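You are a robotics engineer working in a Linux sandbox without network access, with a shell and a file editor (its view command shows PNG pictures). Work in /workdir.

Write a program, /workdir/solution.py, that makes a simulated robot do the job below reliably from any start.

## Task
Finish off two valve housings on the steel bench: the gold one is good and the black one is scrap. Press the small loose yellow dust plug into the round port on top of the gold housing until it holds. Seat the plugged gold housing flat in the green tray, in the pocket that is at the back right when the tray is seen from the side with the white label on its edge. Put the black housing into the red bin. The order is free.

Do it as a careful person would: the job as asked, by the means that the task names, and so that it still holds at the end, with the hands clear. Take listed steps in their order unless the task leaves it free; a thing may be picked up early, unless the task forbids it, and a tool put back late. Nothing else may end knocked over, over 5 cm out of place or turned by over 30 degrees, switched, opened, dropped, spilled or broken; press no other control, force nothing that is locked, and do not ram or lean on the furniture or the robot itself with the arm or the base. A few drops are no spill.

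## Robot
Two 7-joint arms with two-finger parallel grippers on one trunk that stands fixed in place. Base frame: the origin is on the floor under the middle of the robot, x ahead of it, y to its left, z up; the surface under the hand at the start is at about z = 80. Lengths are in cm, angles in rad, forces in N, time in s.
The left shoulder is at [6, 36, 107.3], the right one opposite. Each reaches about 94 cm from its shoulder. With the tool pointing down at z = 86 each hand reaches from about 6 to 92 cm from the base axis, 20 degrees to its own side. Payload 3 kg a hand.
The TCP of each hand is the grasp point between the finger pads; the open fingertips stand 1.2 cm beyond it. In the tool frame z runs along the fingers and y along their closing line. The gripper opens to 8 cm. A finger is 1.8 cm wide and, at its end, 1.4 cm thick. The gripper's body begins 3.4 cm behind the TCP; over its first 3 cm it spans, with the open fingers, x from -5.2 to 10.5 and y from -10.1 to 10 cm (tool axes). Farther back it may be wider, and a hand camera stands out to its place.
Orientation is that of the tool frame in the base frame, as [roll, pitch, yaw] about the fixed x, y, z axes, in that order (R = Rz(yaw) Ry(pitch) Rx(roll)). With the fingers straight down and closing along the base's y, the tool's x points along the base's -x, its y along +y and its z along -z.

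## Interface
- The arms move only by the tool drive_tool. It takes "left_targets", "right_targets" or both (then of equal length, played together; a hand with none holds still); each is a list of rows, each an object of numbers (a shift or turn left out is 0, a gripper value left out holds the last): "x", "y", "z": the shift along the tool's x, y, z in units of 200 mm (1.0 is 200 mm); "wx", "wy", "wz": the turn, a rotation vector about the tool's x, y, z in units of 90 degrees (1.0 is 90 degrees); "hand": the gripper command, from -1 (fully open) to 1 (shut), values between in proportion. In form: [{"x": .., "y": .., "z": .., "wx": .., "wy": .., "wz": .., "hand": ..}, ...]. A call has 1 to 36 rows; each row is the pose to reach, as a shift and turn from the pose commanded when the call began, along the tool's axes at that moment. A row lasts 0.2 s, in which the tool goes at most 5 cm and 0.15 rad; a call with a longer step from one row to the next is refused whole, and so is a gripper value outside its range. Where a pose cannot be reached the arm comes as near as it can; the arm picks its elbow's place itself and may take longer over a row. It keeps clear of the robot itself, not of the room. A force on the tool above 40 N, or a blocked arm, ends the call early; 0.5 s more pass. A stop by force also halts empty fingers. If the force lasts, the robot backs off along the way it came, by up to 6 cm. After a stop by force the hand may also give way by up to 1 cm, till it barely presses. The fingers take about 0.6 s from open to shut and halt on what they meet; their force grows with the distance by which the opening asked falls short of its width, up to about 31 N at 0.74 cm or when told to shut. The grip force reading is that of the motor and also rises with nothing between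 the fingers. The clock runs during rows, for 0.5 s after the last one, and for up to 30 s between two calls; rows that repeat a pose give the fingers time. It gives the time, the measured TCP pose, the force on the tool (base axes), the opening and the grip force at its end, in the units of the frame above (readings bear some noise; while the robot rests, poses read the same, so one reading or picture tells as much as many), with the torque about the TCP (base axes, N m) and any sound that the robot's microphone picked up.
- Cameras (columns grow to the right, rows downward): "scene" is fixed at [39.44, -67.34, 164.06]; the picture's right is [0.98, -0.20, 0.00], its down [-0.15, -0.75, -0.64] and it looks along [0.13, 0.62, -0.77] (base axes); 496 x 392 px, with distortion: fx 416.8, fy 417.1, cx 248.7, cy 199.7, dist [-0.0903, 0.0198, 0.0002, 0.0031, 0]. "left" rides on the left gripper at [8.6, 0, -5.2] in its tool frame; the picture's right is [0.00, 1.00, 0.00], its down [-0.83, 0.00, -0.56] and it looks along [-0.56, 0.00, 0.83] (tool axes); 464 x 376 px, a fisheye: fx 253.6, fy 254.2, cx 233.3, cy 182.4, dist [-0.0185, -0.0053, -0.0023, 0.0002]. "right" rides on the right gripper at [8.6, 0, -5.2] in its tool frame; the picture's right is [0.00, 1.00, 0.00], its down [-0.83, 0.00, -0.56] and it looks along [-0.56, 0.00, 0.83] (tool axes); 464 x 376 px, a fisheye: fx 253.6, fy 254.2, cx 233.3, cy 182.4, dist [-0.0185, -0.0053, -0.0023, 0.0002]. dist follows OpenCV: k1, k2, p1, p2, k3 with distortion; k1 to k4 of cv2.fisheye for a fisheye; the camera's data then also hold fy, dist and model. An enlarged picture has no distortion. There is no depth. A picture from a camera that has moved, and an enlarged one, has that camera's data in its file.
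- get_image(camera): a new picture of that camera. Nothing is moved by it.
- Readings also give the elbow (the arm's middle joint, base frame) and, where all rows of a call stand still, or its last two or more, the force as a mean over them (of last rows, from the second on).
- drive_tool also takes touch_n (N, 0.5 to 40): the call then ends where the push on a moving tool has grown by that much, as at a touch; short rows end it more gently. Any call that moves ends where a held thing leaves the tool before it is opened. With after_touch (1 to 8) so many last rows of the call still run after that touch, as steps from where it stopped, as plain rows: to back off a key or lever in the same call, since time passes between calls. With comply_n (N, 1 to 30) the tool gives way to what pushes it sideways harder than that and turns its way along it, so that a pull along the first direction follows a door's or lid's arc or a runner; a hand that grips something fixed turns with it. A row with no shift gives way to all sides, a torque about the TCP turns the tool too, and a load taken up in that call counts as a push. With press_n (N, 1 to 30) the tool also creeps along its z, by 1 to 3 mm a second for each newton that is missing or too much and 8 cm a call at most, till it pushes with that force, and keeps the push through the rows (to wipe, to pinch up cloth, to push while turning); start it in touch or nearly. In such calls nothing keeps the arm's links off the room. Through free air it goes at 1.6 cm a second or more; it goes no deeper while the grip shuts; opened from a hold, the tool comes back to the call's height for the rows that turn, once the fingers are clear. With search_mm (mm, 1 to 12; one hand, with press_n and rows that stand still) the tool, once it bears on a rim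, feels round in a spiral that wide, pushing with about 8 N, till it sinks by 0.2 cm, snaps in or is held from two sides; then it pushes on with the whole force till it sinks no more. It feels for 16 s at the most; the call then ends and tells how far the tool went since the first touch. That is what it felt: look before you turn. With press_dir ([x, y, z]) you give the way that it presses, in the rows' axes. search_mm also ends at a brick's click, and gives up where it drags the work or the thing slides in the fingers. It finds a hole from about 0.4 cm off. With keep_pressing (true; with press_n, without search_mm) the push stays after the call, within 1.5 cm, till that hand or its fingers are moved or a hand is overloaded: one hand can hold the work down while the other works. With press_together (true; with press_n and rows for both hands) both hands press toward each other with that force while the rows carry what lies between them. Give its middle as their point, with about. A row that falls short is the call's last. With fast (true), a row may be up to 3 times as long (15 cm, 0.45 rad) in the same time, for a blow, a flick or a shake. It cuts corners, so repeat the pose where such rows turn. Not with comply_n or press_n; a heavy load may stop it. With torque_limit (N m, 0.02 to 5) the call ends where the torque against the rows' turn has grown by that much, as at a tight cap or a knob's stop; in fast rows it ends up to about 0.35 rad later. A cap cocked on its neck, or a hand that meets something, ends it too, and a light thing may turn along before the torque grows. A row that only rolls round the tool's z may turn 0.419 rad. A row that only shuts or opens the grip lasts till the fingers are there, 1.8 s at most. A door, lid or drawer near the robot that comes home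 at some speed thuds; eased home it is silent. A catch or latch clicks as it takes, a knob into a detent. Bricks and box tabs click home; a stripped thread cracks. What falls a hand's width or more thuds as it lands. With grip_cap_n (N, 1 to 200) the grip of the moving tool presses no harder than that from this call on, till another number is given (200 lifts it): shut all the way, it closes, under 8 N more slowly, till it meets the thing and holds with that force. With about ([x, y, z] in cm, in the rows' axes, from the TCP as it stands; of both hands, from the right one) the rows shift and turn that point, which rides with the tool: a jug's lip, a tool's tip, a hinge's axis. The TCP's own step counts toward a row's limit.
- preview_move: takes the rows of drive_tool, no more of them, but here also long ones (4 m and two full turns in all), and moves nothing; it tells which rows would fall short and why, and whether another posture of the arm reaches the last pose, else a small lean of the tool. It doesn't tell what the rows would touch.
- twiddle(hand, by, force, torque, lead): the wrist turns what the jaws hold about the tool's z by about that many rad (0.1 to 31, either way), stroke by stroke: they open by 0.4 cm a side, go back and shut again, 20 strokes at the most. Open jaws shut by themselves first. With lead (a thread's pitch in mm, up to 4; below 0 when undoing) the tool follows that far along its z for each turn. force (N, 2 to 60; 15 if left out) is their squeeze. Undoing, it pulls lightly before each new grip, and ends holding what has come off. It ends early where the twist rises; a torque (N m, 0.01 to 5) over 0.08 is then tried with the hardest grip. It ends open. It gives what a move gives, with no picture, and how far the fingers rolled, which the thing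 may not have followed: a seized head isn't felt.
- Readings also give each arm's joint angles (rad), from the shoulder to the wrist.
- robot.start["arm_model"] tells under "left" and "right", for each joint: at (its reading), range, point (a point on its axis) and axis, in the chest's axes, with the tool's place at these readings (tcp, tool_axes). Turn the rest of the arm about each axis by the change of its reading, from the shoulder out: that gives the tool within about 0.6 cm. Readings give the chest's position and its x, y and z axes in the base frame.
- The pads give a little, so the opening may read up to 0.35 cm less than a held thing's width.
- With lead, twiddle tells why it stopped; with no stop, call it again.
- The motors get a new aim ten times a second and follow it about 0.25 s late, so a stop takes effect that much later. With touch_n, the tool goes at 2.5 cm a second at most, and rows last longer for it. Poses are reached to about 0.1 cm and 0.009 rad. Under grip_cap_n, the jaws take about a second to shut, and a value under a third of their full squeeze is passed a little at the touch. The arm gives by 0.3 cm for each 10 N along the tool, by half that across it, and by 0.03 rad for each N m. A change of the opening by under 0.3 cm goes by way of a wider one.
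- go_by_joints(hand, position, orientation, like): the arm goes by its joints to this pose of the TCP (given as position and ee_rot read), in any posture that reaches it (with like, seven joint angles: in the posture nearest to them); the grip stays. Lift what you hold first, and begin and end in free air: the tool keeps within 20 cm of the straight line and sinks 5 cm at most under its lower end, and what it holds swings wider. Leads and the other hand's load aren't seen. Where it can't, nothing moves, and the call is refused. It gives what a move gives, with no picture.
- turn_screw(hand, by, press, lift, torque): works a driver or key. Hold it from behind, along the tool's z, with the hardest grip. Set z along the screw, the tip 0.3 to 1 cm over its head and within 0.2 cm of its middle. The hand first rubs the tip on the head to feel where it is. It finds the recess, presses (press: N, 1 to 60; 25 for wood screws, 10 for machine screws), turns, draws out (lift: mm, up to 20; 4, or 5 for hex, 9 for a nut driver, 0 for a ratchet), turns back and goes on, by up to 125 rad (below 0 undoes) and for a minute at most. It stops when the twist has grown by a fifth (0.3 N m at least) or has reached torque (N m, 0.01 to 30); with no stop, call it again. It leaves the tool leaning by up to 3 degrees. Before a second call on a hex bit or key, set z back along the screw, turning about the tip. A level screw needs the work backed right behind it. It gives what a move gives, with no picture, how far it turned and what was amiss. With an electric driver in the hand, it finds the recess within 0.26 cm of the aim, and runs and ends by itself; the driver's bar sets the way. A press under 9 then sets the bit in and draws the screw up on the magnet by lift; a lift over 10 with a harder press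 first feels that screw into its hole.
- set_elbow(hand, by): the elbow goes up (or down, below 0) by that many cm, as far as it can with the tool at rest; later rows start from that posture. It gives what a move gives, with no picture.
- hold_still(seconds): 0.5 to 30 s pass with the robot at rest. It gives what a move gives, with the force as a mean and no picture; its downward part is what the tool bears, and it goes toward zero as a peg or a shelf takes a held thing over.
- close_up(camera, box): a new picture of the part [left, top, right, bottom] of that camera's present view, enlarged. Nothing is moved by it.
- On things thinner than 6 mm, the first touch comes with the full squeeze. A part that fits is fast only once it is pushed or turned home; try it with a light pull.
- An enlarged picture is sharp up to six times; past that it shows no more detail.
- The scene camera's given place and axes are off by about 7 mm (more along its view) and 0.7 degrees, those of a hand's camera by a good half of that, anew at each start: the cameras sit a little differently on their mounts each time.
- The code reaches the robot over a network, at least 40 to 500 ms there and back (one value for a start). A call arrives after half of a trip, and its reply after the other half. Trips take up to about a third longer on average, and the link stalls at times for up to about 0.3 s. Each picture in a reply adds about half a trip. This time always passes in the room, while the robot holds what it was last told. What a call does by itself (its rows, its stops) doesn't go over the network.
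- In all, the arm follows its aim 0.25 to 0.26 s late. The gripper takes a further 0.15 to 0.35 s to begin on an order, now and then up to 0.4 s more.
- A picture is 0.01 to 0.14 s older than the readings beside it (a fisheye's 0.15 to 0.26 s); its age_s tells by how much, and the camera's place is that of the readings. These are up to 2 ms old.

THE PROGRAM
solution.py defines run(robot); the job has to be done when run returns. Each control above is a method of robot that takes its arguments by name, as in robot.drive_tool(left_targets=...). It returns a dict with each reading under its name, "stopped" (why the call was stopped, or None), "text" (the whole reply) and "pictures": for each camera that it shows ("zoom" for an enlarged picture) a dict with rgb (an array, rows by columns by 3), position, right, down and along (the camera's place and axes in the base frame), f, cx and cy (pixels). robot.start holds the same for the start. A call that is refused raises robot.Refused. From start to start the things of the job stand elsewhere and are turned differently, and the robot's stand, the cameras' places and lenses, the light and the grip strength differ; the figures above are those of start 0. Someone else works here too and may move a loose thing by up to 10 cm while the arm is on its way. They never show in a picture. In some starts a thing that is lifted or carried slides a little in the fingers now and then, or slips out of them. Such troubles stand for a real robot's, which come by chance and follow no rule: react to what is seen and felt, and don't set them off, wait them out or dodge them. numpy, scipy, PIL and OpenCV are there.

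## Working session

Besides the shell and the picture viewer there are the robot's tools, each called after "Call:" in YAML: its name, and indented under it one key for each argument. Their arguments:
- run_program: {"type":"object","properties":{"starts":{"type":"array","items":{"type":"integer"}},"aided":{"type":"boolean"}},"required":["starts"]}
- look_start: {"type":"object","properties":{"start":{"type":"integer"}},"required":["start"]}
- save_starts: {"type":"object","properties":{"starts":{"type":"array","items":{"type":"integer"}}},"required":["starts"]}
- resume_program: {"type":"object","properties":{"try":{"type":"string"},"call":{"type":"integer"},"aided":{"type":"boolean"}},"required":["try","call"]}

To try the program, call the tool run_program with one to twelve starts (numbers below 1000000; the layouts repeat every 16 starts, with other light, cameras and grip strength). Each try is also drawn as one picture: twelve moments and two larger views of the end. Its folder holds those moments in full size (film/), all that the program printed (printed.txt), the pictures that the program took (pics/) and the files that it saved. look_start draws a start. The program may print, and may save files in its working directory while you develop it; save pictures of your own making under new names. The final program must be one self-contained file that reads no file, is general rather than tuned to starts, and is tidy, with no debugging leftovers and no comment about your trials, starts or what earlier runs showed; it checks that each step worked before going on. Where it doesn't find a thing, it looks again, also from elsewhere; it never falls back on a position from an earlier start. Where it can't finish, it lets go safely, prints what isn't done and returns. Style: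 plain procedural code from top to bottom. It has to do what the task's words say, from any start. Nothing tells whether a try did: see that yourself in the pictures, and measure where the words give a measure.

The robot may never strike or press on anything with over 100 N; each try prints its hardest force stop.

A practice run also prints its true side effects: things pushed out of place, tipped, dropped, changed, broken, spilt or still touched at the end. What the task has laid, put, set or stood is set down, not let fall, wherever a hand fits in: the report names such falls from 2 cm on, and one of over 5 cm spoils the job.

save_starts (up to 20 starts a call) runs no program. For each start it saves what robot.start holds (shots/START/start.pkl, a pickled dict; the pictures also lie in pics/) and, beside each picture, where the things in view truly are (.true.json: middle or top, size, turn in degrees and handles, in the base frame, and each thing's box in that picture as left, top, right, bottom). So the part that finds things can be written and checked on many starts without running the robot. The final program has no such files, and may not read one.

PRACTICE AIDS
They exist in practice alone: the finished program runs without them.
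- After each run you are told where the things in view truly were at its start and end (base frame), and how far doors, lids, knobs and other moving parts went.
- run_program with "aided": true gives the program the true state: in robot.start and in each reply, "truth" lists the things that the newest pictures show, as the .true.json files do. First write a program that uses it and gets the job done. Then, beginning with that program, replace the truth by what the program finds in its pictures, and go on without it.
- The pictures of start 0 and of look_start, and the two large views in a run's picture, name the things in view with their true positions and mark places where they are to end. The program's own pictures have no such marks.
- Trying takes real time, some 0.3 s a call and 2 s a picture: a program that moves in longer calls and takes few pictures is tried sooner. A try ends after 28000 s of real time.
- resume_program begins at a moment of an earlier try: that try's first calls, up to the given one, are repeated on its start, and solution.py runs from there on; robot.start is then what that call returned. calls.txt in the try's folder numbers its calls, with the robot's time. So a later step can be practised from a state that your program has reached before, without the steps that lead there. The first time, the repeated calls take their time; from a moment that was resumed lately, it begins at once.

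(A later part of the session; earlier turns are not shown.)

View /workdir/view/a.jpg

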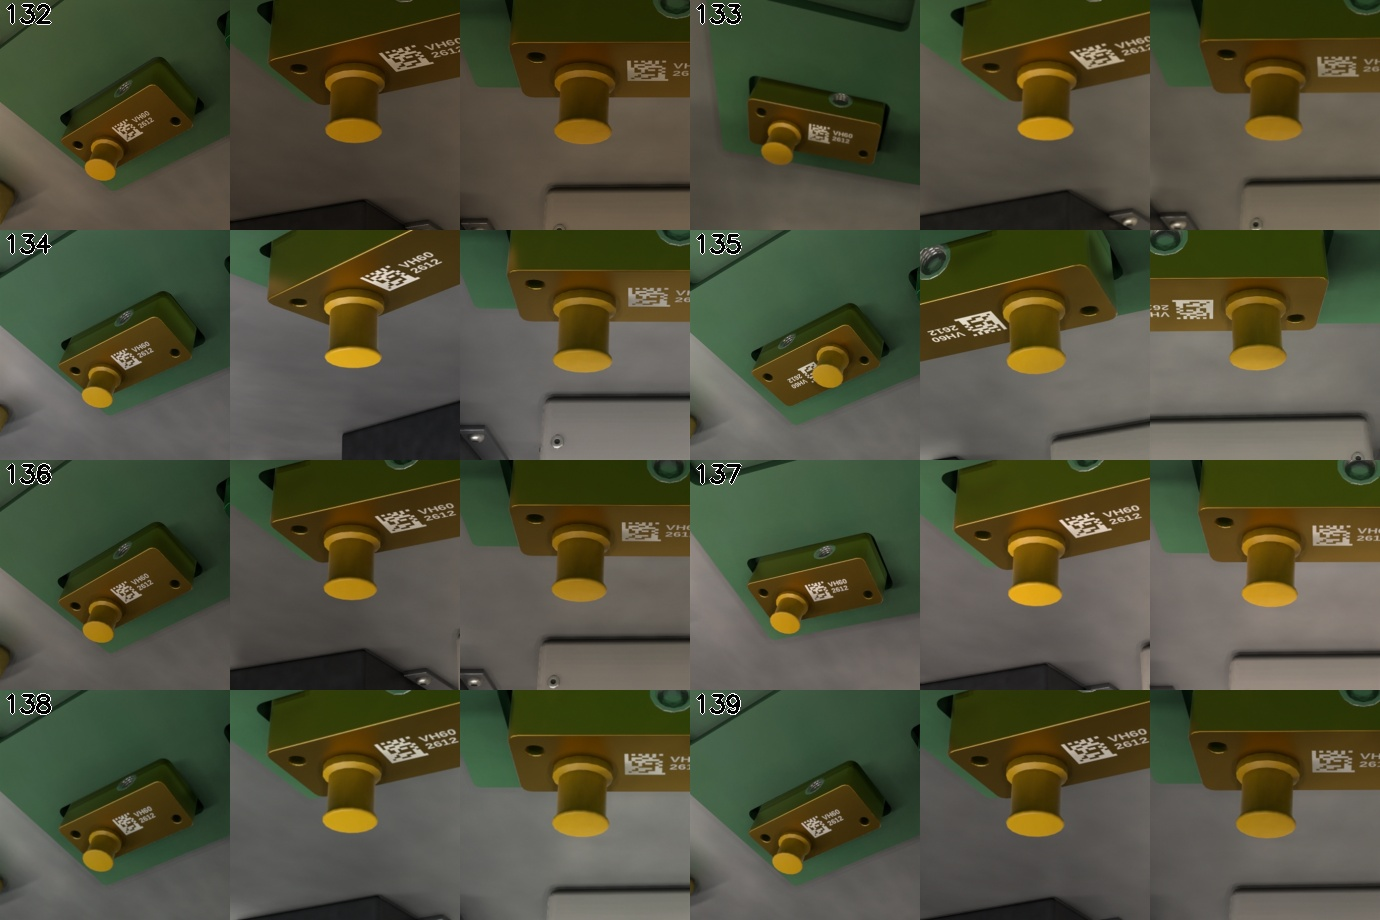

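View /workdir/runs/041_start138/film.png

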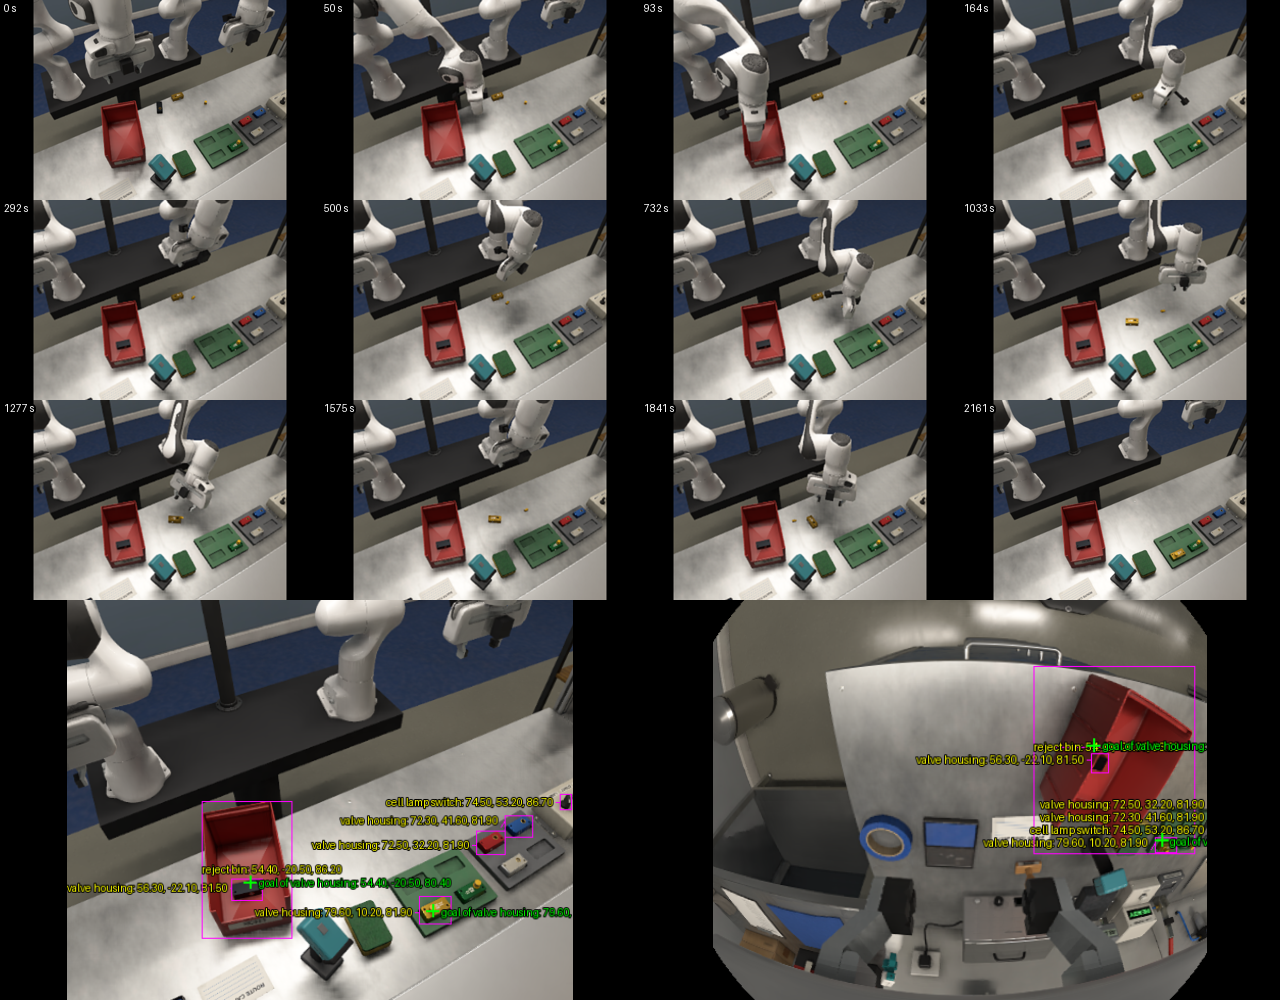

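```bash
cd /workdir && sed -n 1,420p dev/main.py
```

```text
"""Put the black valve housing into the red bin, plug the gold one, and seat it in the green tray.

Things are found by colour in the hand cameras and located by fitting the outline of their shape to
enlarged pictures. Lengths are in cm and angles in degrees; poses are 4 x 4 matrices in the base frame.
A step that fails raises RuntimeError; the hand then lets go safely and the step begins with a new look.
"""
import itertools
import re
from collections import Counter

import cv2
import numpy as np
from numpy.linalg import inv, norm
from scipy.ndimage import distance_transform_edt, map_coordinates
from scipy.spatial.transform import Rotation


# ---------------------------------------------------------------- geometry

UP = np.array([0.0, 0.0, 1.0])


def frame(position=(0, 0, 0), rotation=np.eye(3)):
    pose = np.eye(4)
    pose[:3, :3], pose[:3, 3] = rotation, position
    return pose


def shift(x, y, z):
    return frame((x, y, z))


def twist(vector):
    """Pose from three shifts and a rotation vector in rad."""
    return frame(vector[:3], cv2.Rodrigues(np.array(vector[3:6], float))[0])


def turn(axis, degrees):
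    return twist(np.radians(degrees) * np.eye(6)[3 + "xyz".index(axis)])


def lifted(pose, height):
    return shift(0, 0, height) @ pose


def apply(pose, points):
    return np.asarray(points, float) @ pose[:3, :3].T + pose[:3, 3]


def unit(vector):
    return vector / max(norm(vector), 1e-9)


def across(vector, axis):
    """The direction of the part of a vector that is square to a unit axis."""
    return unit(vector - axis * (vector @ axis))


def angle_between(first, second):
    return np.degrees(np.arccos(min(1.0, max(-1.0, first @ second))))


def lean(pose):
    return angle_between(pose[:3, 2], UP)


def azimuth(vector):
    return np.degrees(np.arctan2(vector[1], vector[0]))


def wrapped(angle, middle=0):
    return middle + (angle - middle + 180) % 360 - 180


def grid(xs, ys, zs):
    return np.stack(np.meshgrid(xs, ys, zs, indexing="ij"), -1).reshape(-1, 3).astype(float)


def hand_pose(position, yaw, tilt=0, roll=0):
    """Fingers down, the camera toward the robot at yaw 0; a positive tilt raises the camera."""
    return frame(position) @ turn("z", yaw) @ turn("y", 180 + tilt) @ turn("x", roll)


def block(length, breadth, bottom, top, radius=0.0, at=(0, 0)):
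    """Corners of a box with rounded upright edges."""
    arc = np.radians(np.linspace(0, 90, 5 if radius else 1))
    corner = np.column_stack([length / 2 - radius + radius * np.cos(arc), breadth / 2 - radius + radius * np.sin(arc)])
    ring = np.vstack([corner * signs for signs in itertools.product((1, -1), repeat=2)]) + at
    return np.vstack([np.column_stack([ring, np.full(len(ring), z)]) for z in (bottom, top)])


def drum(lower, upper, bottom, top):
    """Corners of an upright cone frustum with these two diameters."""
    arc = np.linspace(0, 2 * np.pi, 24, endpoint=False)
    return np.vstack([np.column_stack([size / 2 * np.cos(arc), size / 2 * np.sin(arc), np.full(24, z)])
                      for size, z in ((lower, bottom), (upper, top))])


def skin(profile, y_from, y_to, spacing=0.9):
    """Points on the surface of a polygon in x and z that is drawn out along y."""
    profile = np.array(profile, float)
    rim = np.vstack([np.linspace(a, b, int(norm(b - a) / spacing) + 1, endpoint=False)
                     for a, b in zip(profile, np.roll(profile, -1, axis=0))])
    inner = (rim[::2] + profile.mean(axis=0)) / 2
    ys = np.linspace(y_from, y_to, int((y_to - y_from) / spacing) + 2)
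    return np.vstack([np.insert(rim, 1, y, axis=1) for y in ys] + [np.insert(inner, 1, y, axis=1) for y in ys[[0, -1]]])


def box_skin(parts):
    """Points on the boxes round these parts."""
    bounds = [(*part.min(axis=0), *part.max(axis=0)) for part in parts]
    return np.vstack([skin([(x0, z0), (x1, z0), (x1, z1), (x0, z1)], y0, y1) for x0, y0, z0, x1, y1, z1 in bounds])


def placed(pose, parts):
    return [(pose, part) for part in parts]


def crossed(solids, viewpoint, points, depth=np.inf, margin=0.0):
    """Which sight lines through the points meet the box round a (pose, part) within depth times their length."""
    hit = np.zeros(len(points), bool)
    for pose, part in solids:
        origin = apply(inv(pose), viewpoint)
        rays = apply(inv(pose), points) - origin + 1e-9
        a, b = (part.min(axis=0) - margin - origin) / rays, (part.max(axis=0) + margin - origin) / rays
        enter, leave = np.minimum(a, b).max(axis=1), np.maximum(a, b).min(axis=1)
        hit |= (enter < leave) & (leave > 0) & (enter < depth)
    return hit


# ---------------------------------------------------------------- the things, each about its own middle

GOLD, BLACK = "gold housing", "black housing"
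HOUSING = [block(5.98, 2.78, -1.05, 1.05, 0.3)]
MARKING = np.vstack([grid(np.linspace(0.3, 0.75, 8), np.linspace(-0.3, 0.6, 14), [1.05]),
                     grid(np.linspace(0.95, 1.6, 6), np.linspace(-0.1, 0.5, 6), [1.05])])
PLUG = [drum(0.72, 0.86, -1.03, -0.46), drum(1.49, 1.49, -0.46, -0.24),
        drum(1.18, 1.18, -0.24, 0.95), drum(1.35, 1.35, 0.95, 1.03)]
PLUG_SEAT = shift(-1.3, -0.2, 1.61)       # the plug, pressed home, in the housing's frame
PLUG_STEM = 0.57
PLUGGED_HOUSING = HOUSING + [apply(PLUG_SEAT, part) for part in PLUG[1:]]

TRAY = [block(19.0, 14.4, -0.8, 0.8)]     # the label is on the -y edge and the pocket floors lie at z = 0
POCKETS = [(4.7, 3.6), (-4.7, 3.6), (4.7, -3.6), (-4.7, -3.6)]
POCKET_DEPTH = 0.8
SEAT = shift(*POCKETS[0], 1.05)           # a housing in the back right pocket, in the tray's frame

BIN = [block(1.0, 23.4, -6.2, 6.2, at=(6.95, 0)), block(1.0, 23.4, -6.2, 6.2, at=(-6.95, 0)),
       block(14.9, 1.6, -6.2, 6.2, at=(0, 10.9)), block(14.9, 1.0, -6.2, 0.2, at=(0, -11.2)),
       block(14.9, 23.4, -6.2, -5.8)]     # side walls, back wall, low front wall, floor
BIN_FLOOR, BIN_RIM = -5.8, 6.2

# The ways a thing can rest, each with the yaws at which to try it.
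FLAT, HALF, FULL = np.eye(4), range(0, 180, 30), range(0, 360, 30)
BOX_RESTS = [(FLAT, HALF), (turn("x", 90), HALF), (turn("y", 90), HALF)]
PLUGGED_RESTS = [(rest, FULL) for rest in (FLAT, turn("x", 90), turn("x", -90),
                                           turn("y", 90), turn("y", -90), turn("y", 156))]
PLUG_RESTS = [(FLAT, [0]), (turn("x", 180), [0]), (turn("y", 94), FULL)]

# For each thing: the hand that handles it, its colour, its area seen from above (cm2), how far an edge may
# lie off its outline, how far a first guess may be off, and its size between the fingers.
THINGS = {
    GOLD: dict(hand="left", colour="yellow", area=(7, 50), slack=0.08, reach=1.2,
               parts=HOUSING, rests=BOX_RESTS, size=(5.98, 2.78, 2.1)),
    BLACK: dict(hand="right", colour="black", area=(7, 50), slack=0.08, reach=1.2,
                parts=HOUSING, rests=BOX_RESTS, size=(5.98, 2.78, 2.1)),
    "plug": dict(hand="left", colour="yellow", area=(0.8, 7), slack=0.05, reach=0.6,
                 parts=PLUG, rests=PLUG_RESTS, size=(1.18, 1.18, 2.06)),
    "tray": dict(hand="left", colour="green", area=(130, 450), slack=0.15, reach=2.5,
                 parts=TRAY, rests=[(FLAT, range(0, 180, 15))]),
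    "bin": dict(hand="right", colour="red", area=(200, 1100), slack=0.35, reach=4.0,
                parts=BIN, rests=[(FLAT, range(0, 360, 15))]),
}

# How freely a fit may shift (cm) and turn (rad) a thing, and how far a camera may sit off its mount.
RESTING = (5, 5, 0.02, 0.001, 0.001, 0.5)
LEVEL = (5, 5, 0.6, 0.001, 0.001, 0.5)
LOOSE = (5, 5, 1.5, 0.3, 0.3, 0.5)
IN_PORT = (0.05, 0.05, 0.4, 0.1, 0.1, 0.01)
BETWEEN_PADS = (0.15, 0.04, 0.15, 0.01, 0.15, 0.01)
END_ON = (0.15, 0.04, 0.003, 0.01, 0.15, 0.01)
MOUNT_SPREAD = (0.4, 0.4, 0.5, 0.007, 0.007, 0.007)

# ---------------------------------------------------------------- the robot

SIDE = {"left": 1, "right": -1}
OTHER = {"left": "right", "right": "left"}
SHOULDER = {hand: np.array([6, 36 * side, 107.3]) for hand, side in SIDE.items()}
FINGERTIP = 1.2
NEAREST, FARTHEST = 33, 92                # where things can lie: ahead of the trunk, and within the arms' reach
LIFT = 2.6
SAG = 3.3                                 # how much lower a housing can come to hang without leaving the fingers
LIGHT_GRIP, FULL_GRIP = 4, 200
PALM = block(4.4, 20.4, -16.0, -3.4)
HAND_SKIN = np.vstack([
    box_skin([block(4.4, 20.4, -10.0, -3.4), block(2.4, 3.6, -9.0, -4.6, at=(-4.1, 0))]),
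    skin([(9.35, -5.0), (7.4, -6.5), (9.2, -9.0), (11.3, -7.4)], -1.4, 1.4),
    skin([(7.8, -6.8), (2.2, -9.0), (2.6, -10.5), (8.2, -8.3)], -0.8, 0.8),
    *[drum(size, size, z, z - 1) for size, z in ((6.4, -8.9), (9, -11), (9, -13), (9, -15), (10, -18), (10, -22))],
])
ARM_SLICE = drum(7, 12, -6, -3)
TILTS = (0, 7, -7, 14, -14, 21, -21, 28, -28, 35, -35, 42, -42, 49, 56, 62)
PARKED = {"left": hand_pose((46, 40, 116), 0), "right": hand_pose((46, -44, 116), 0)}
LOOKOUTS = {
    "left": [hand_pose((55, 10, 114), 0, 15), hand_pose((46, -2, 112), -20, 28), hand_pose((70, 8, 108), -120, 30),
             hand_pose((52, 26, 112), 0, 15)],
    "right": [hand_pose((55, -28, 114), 0, 15), hand_pose((48, -4, 112), 20, 28), hand_pose((68, -12, 110), 120, 30),
              hand_pose((54, -44, 116), 0, 25)],
}
# Views round a thing: yaw from the middle of the wrist's range, tilt, distance, and its place in the picture.
VIEWS_ROUND = ((35, -10, 22, (-0.3, -0.1)), (95, 10, 24, (0, -0.3)), (-35, 10, 19, (0.3, 0)),
               (-95, 28, 22, (0, 0)), (-125, -10, 20, (0, 0)), (125, -10, 20, (0, 0)))

# The height map of the bench, and the margins (cm) that the hand must, should and likes to keep.
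MAP_CORNER, MAP_CELL, MAP_CELLS = np.array([20.0, -75.0]), 0.2, (448, 704)
MARGINS = (0.35, 1.0, 1.8)

state = {}


# ---------------------------------------------------------------- what is known of the bench

def begin(robot):
    state.update({
        "robot": robot,
        "readings": dict(robot.start),                    # the newest value of each reading
        "aim": {},                                        # hand: its commanded pose
        "posture": {},                                    # hand: its joint angles at the first lookout
        "held": dict.fromkeys(SIDE),                      # hand: its grip on a thing, or None
        "vain searches": Counter(),                       # hand: how often it has found nothing
        "lens": {},                                       # hand: its first view, for the camera's data
        "white": {},                                      # hand: its camera's colour cast
        "mount": {hand: np.zeros(6) for hand in SIDE},    # hand: how its camera sits off the given place
        "calibrated": set(),                              # the hands whose mount has been measured
        "bench": 80.0,                                    # the bench's height, refined with the mounts
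        "clutter": np.zeros(MAP_CELLS, np.float32),       # height map of what is no part of the job
        "known": {},                                      # thing: its pose
        "last seen": {},                                  # thing: where to begin looking for it
        "sites": [],                                      # where the things stood at the outset
        "filled": [],                                     # the pockets that were filled at the outset
        "tried": [],                                      # the tool poses that have been used
        "shifted": None,                                  # the thing that was last put right
        "plugged": False,
    })


def shape(name):
    return PLUGGED_HOUSING if name == GOLD and state["plugged"] else THINGS[name]["parts"]


def corners(name, pose):
    return apply(pose, np.vstack(shape(name)))


def forget(name):
    if name in state["known"]:
        state["last seen"][name] = state["known"].pop(name)[:3, 3]


def tray_contents():
    """The finished housings that stood in the tray from the outset, and the places of their plugs."""
    pockets = state["filled"] if "tray" in state["known"] else []
    return [[(state["known"]["tray"], block(*size, at=pocket)) for pocket in pockets]
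            for size in ((6.4, 3.2, 0, 2.2), (4.4, 2.2, 2.2, 3.8))]


def obstacles(skip=None):
    """The parts of all known things but one, as (pose, part)."""
    housings, plugs = tray_contents()
    return housings + plugs + [(pose, part) for name, pose in state["known"].items() if name != skip
                               for part in shape(name)]


def cells(points):
    indices = np.round((np.asarray(points)[..., :2] - MAP_CORNER) / MAP_CELL).astype(np.int32)
    return np.clip(indices, 0, np.array(MAP_CELLS, np.int32) - 1)


def map_points(height, every=1):
    return grid(*[corner + MAP_CELL * np.arange((every - 1) / 2, count, every)
                  for corner, count in zip(MAP_CORNER, MAP_CELLS)], np.atleast_1d(height))


def disc(diameter):
    return cv2.getStructuringElement(cv2.MORPH_ELLIPSE, (round(diameter / MAP_CELL) | 1,) * 2)


def terrain(skip=None):
    """A height map for each margin. Clutter is only roughly known, so it doesn't count in the tightest one."""
    heights = np.full(MAP_CELLS, state["bench"], np.float32)
    for points in sorted((apply(*solid) for solid in obstacles(skip)), key=lambda points: points[:, 2].max()):
        cv2.fillConvexPoly(heights, cv2.convexHull(cells(points)[:, ::-1].copy()), float(points[:, 2].max()))
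    layers = [heights] + [np.maximum(heights, state["clutter"])] * 2
    return np.dstack([cv2.dilate(layer, disc(2 * margin)) for layer, margin in zip(layers, MARGINS)])


def above(ground, points):
    """For each of the height maps, how high the lowest of these points is above it."""
    return (points[:, 2:] - ground[tuple(cells(points).T)]).min(axis=0)


def fingers(opening):
    return [block(wide, thick, bottom, top, at=(0, side * (opening / 2 + out + thick / 2)))
            for side in (1, -1)
            for wide, thick, out, bottom, top in ((1.8, 1.5, 0, -1.0, FINGERTIP), (2.1, 2.3, 0.4, -3.4, -1.0))]


def arm_joints(hand, pose):
    """Shoulder, elbow and wrist of an elbow-up arm with its tool at this pose."""
    shoulder, flange, axis = SHOULDER[hand], apply(pose, (0, 0, -21)), pose[:3, 2]
    elbow = shoulder + 20 * UP
    for _ in range(3):
        wrist = flange + 8.8 * across(elbow - flange, axis)
        span, line = norm(wrist - shoulder), unit(wrist - shoulder)
        along = (32.7 ** 2 - 39.3 ** 2 + span ** 2) / (2 * span)
        elbow = shoulder + along * line + np.sqrt(max(32.7 ** 2 - along ** 2, 0)) * across(UP, line)
    return shoulder, elbow, wrist


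def arm_state(hand, pose):
    """The arm's stretch and its wrist's three angles: the forearm's swivel, the bend, and the tool's roll."""
    shoulder, elbow, wrist = arm_joints(hand, pose)
    forearm = unit(wrist - elbow)
    swivel = angle_between(across(shoulder - elbow, forearm), across(pose[:3, 2], forearm))
    roll = wrapped(azimuth(apply(inv(pose), wrist)) + 45 * SIDE[hand])
    return norm(wrist - shoulder), swivel, angle_between(forearm, pose[:3, 2]), roll


def strain(hand, pose):
    """0 for an easy pose, growing toward the arm's stretch and the wrist's stops; infinite out of reach."""
    stretch, swivel, bend, roll = arm_state(hand, pose)
    if stretch > 70.8 or swivel > 110 or not 12 < bend < 140 or abs(roll) > 157:
        return np.inf
    return (max(0, stretch - 67) / 2 + max(0, swivel - 70) / 20 + max(0, 30 - bend, bend - 120) / 10
            + max(0, abs(roll) - 120) / 20)


def headroom(hand, pose, tips, ground):
    """For each margin, how far the arm could sink from this pose; tips are the fingers' and their load's points."""
    _, elbow, wrist = arm_joints(hand, pose)
    body = np.vstack([apply(pose, HAND_SKIN)] + [ARM_SLICE + wrist + back * unit(elbow - wrist) for back in (0, 7, 14)])
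    return np.minimum(above(ground, body) - MARGINS, above(ground, apply(pose, tips)))


def awkwardness(hand, pose, tips, ground, least=0.05):
    """Cost of working at this pose; infinite where it is out of reach or has under the least headroom."""
    cost = max(strain(hand, pose), strain(hand, lifted(pose, 4)))
    if cost == np.inf:
        return cost
    tight, fair, wide = headroom(hand, pose, tips, ground)
    return np.inf if tight < least else cost + max(0, -fair) + 0.3 * max(0, -wide)


def staleness(pose):
    """Cost of a tool pose for the times that it was tried before, at any height; infinite from three on."""
    tries = sum(norm(pose[:2, 3] - other[:2, 3]) < 2 and norm(pose[:3, :3] - other[:3, :3]) < 0.6
                for other in state["tried"])
    return 0.7 * tries if tries < 3 else np.inf


def best(options):
    """The cheapest of these (cost, value) pairs; its value is None if no cost is finite."""
    return min([(np.inf, None), *options], key=lambda option: option[0])


def cheapest(options, failure):
    cost, value = best(options)
    if cost == np.inf:
        raise RuntimeError(failure)
    return value


# ---------------------------------------------------------------- moving

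def heard(sound):
    return re.search(rf"heard:.*\b{sound}\b", state["readings"]["text"]) is not None


def call(control, **arguments):
    reply = getattr(state["robot"], control)(**arguments)
    state["readings"].update(reply)
    if heard("pop"):
        state["plugged"] = False
    return reply


def tool(hand):
    readings = state["readings"]
    return frame(readings[hand + "_position"], Rotation.from_euler("xyz", readings[hand + "_ee_rot"]).as_matrix())


def width(hand):
    return state["readings"][hand + "_gripper_width"]


def middle_yaw(hand, position):
    """The yaw at which the wrist is halfway between its stops."""
    return azimuth(position - SHOULDER[hand]) - 45 * SIDE[hand]


def coordinates(hand, pose):
    """Position, yaw, tilt and roll; the yaw is counted so that the wrist never has to pass its stop."""
    yaw, tilt, roll = Rotation.from_matrix((turn("y", 180) @ pose)[:3, :3]).as_euler("ZYX", degrees=True)
    return np.r_[pose[:3, 3], wrapped(-yaw, middle_yaw(hand, pose[:3, 3]) + arm_state(hand, pose)[3]), tilt, roll]


def turning(hand, start, goal):
    return norm((coordinates(hand, goal) - coordinates(hand, start))[3:])


def between(hand, poses, step, angle):
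    """Evenly spaced poses on the straight ways from each of these to the next, without the first."""
    way = np.array([coordinates(hand, pose) for pose in poses])
    change = np.diff(way, axis=0)
    lengths = np.maximum(norm(change[:, :3], axis=1) / step, np.abs(change[:, 3:]).sum(axis=1) / angle)
    marks = np.r_[0, np.cumsum(lengths + 1e-9)]
    places = np.linspace(0, marks[-1], int(marks[-1]) + 2)[1:]
    return [hand_pose(c[:3], *c[3:]) for c in np.column_stack([np.interp(places, marks, column) for column in way.T])]
```

```bash
cd /workdir && cut -c1-170 runs/041_start138/calls.txt | sed -n 1,20p; ls runs/041_start138/pics | wc -l; ls runs/041_start138/pics | head -30; cat dev/hooks.py; cat dev/build.sh
```

```text
1 1.8 s drive_tool
2 3.8 s drive_tool
3 3.8 s get_image
4 3.9 s get_image
5 4.0 s get_image
6 4.6 s get_image
7 4.7 s close_up
8 5.0 s get_image
9 5.2 s close_up
10 5.6 s close_up
11 6.0 s get_image
12 6.1 s close_up
13 6.5 s get_image
14 6.6 s close_up
15 10.5 s drive_tool
16 10.6 s get_image
17 10.8 s close_up
18 14.4 s drive_tool
19 14.4 s close_up
20 17.8 s drive_tool
864
000_left.json
000_left.png
000_right.json
000_right.png
000_scene.json
000_scene.png
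003_left.json
003_left.png
004_right.json
004_right.png
005_right.json
005_right.png
006_left.json
006_left.png
007_zoom.json
007_zoom.png
008_left.json
008_left.png
010_zoom.json
010_zoom.png
011_zoom.json
011_zoom.png
012_right.json
012_right.png
013_zoom.json
013_zoom.png
014_left.json
014_left.png
015_zoom.json
015_zoom.png


# ======== development hooks (not in the final program) ========
import pickle as _pickle, time as _time, os as _os, inspect as _inspect
_LOG=[]; _N=[0]; _SHOTS=[]; _CASES=[]
def _p(*a):
    _LOG.append('%5.0f '%state['readings'].get('time_s',0)+' '.join(str(x) for x in a))
def _l(v,n=2): return '['+' '.join('%g'%x for x in np.round(v,n)+0)+']'
def _fmt(T):
    return '%s%s'%(_l(T[:3,3]),_l(Rotation.from_matrix(T[:3,:3]).as_euler('ZYX',degrees=True),0))
def _draw(view,name,pose,text):
    im=np.clip(view['rgb'],0,255).astype(np.uint8).copy()
    pts,_=outline(view,shape(name),pose); W=apply(pose,pts); hid=hidden(view,W,name)
    for u,h in zip(project(view,W),hid):
        if abs(u).max()<2000: cv2.circle(im,(int(u[0]*16),int(u[1]*16)),14,(255,0,255) if h else (0,255,255),-1,cv2.LINE_AA,4)
    cv2.putText(im,'%d %s'%(len(_SHOTS),text),(3,22),0,0.8,(255,255,255),4); cv2.putText(im,'%d %s'%(len(_SHOTS),text),(3,22),0,0.8,(0,0,0),2)
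    _SHOTS.append(cv2.resize(im,(310,310),interpolation=cv2.INTER_AREA))
def _true(name,pose):
    t=state.get('truth') or []
    key={'gold housing':'valve housing','black housing':'valve housing','plug':'dust plug','tray':'part tray','bin':'reject bin'}[name]
    c=[x for x in t if x['name']==key and 'centre' in x]
    return min(c,key=lambda x:norm(np.array(x['centre'])-pose[:3,3])) if c else None
def _truth(name,pose):
    x=_true(name,pose)
    return 'err%s T(%s,%s)'%(_l(pose[:3,3]-x['centre'],1),x.get('yaw'),x.get('tilt')) if x else ''
_depth=[0]
_fit0,_best0,_call0=fit,best_fit,call
def _slim(v): return dict(v,rgb=np.clip(v['rgb']*state['white'][v['hand']]+.5,0,255).astype(np.uint8),tints={})
_SLIM={}
def _wrapfit(f,tag):
    def g(name,*a,**k):
        who=_inspect.stack()[1].function
        if _depth[0]==0: snap=_pickle.loads(_pickle.dumps({q:state[q] for q in ('known','held','mount','white','filled','plugged','bench','calibrated')}))
        _depth[0]+=1
        try: r=f(name,*a,**k)
        finally: _depth[0]-=1
        if _depth[0]==0:
            v=a[1][-1]
            _p('#%d'%len(_SHOTS),who,name.split()[0],_fmt(r[0]),'S%.2f'%r[1],_truth(name,r[0]),('mount %s'%_l(state['mount'][v['hand']]*[1,1,1,57.3,57.3,57.3])) if k.get('mount_too') else '',('inhand '+_fmt(inv(v['tool'])@r[0])) if 'axes' in k else '')
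            _CASES.append(dict(n=len(_SHOTS),who=who,tag=tag,name=name,a0=a[0],views=[_SLIM.setdefault(id(x),(x,_slim(x)))[1] for x in a[1]],rest=a[2:],k=k,state=snap,result=r,true=_true(name,r[0]),truth=state.get('truth')))
            _draw(v,name,r[0],'%s %.2f'%(who,r[1]))
        return r
    return g
fit=_wrapfit(_fit0,'fit'); best_fit=_wrapfit(_best0,'best')
def call(control,**k):
    r=_call0(control,**k)
    h='left' if 'left_targets' in k else 'right' if 'right_targets' in k else k.get('hand','left')
    rows=k.get(h+'_targets',[])
    ex=[l for l in r['text'].split('\n') if not l.startswith(('stops so far','left_','right_','chest','time_s','left joints','right joints'))]
    who=[f.function for f in _inspect.stack()[1:7] if f.function not in ('drive','move','call')][0]
    _p(' ',h[0],who,len(rows),_l(coordinates(h,tool(h)),1),'w',width(h),'F',_l(r.get(h+'_force'),0),'j',_l(r[h+'_joint angles'],1),'e%.0f'%norm(np.array(r[h+'_elbow'])-arm_joints(h,tool(h))[1]),*['!! '+e[:260] for e in ex])
    return r
_look0=look_at_port
def look_at_port():
    r=_look0(); _p('LOOK',None if r is None else len(r)); return r
_print0=print
def _dump():
    _N[0]+=1
    _pickle.dump({k:v for k,v in state.items() if k!='robot'},open('state%d.pkl'%_N[0],'wb'))
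def print(*a):
    import sys,traceback
    if sys.exc_info()[0] not in (None,RuntimeError): _print0('BUG',traceback.format_exc()[-900:])
    _dump(); _p('PRINT',*a); _print0('%.0fs'%state['readings']['time_s'],*a)
    if sum('PRINT' in l and 'nowhere' in l for l in _LOG)>=4 or _N[0]>18: raise SystemExit
class _Spy:
    def __init__(s,r):
        s.r=r; s.start=r.start; s.Refused=r.Refused
        if not all(h in r.start['pictures'] for h in SIDE):
            s.start=dict(r.hold_still(seconds=0.5)); s.start['pictures']={h:r.get_image(camera=h)['pictures'][h] for h in SIDE}
    def __getattr__(s,n):
        def f(**k):
            r=getattr(s.r,n)(**k)
            if r.get('truth'): state['truth']=r['truth']
            return r
        return f
def _logged(_run0):
  def run(robot):
    t0=_time.time(); c0=_time.process_time()
    try: _run0(_Spy(robot))
    except SystemExit: pass
    finally:
        _p('REAL %.0f CPU %.0f'%(_time.time()-t0,_time.process_time()-c0))
        open('log.txt','w').write('\n'.join(_LOG)+'\n')
        ims=list(_SHOTS)
        for k in range(0,len(ims),24):
            part=ims[k:k+24]
            while len(part)%6: part.append(np.zeros_like(ims[0]))
            cv2.imwrite('sheet%d.jpg'%(k//24),np.vstack([np.hstack(part[i:i+6]) for i in range(0,len(part),6)])[...,::-1])
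        for c in _CASES:
            for v in c['views']:
                if v['rgb'].ndim==3: v['rgb']=cv2.imencode('.png',v['rgb'])[1].ravel()
        _pickle.dump(_CASES,open('cases.pkl','wb'))
  return run
run=_logged(run)
#!/bin/bash
cd /workdir
if [ "$1" = final ]; then cp dev/main.py solution.py; else cat dev/main.py dev/hooks.py $1 > solution.py; fi
python3 -m py_compile solution.py && wc -l solution.py
```

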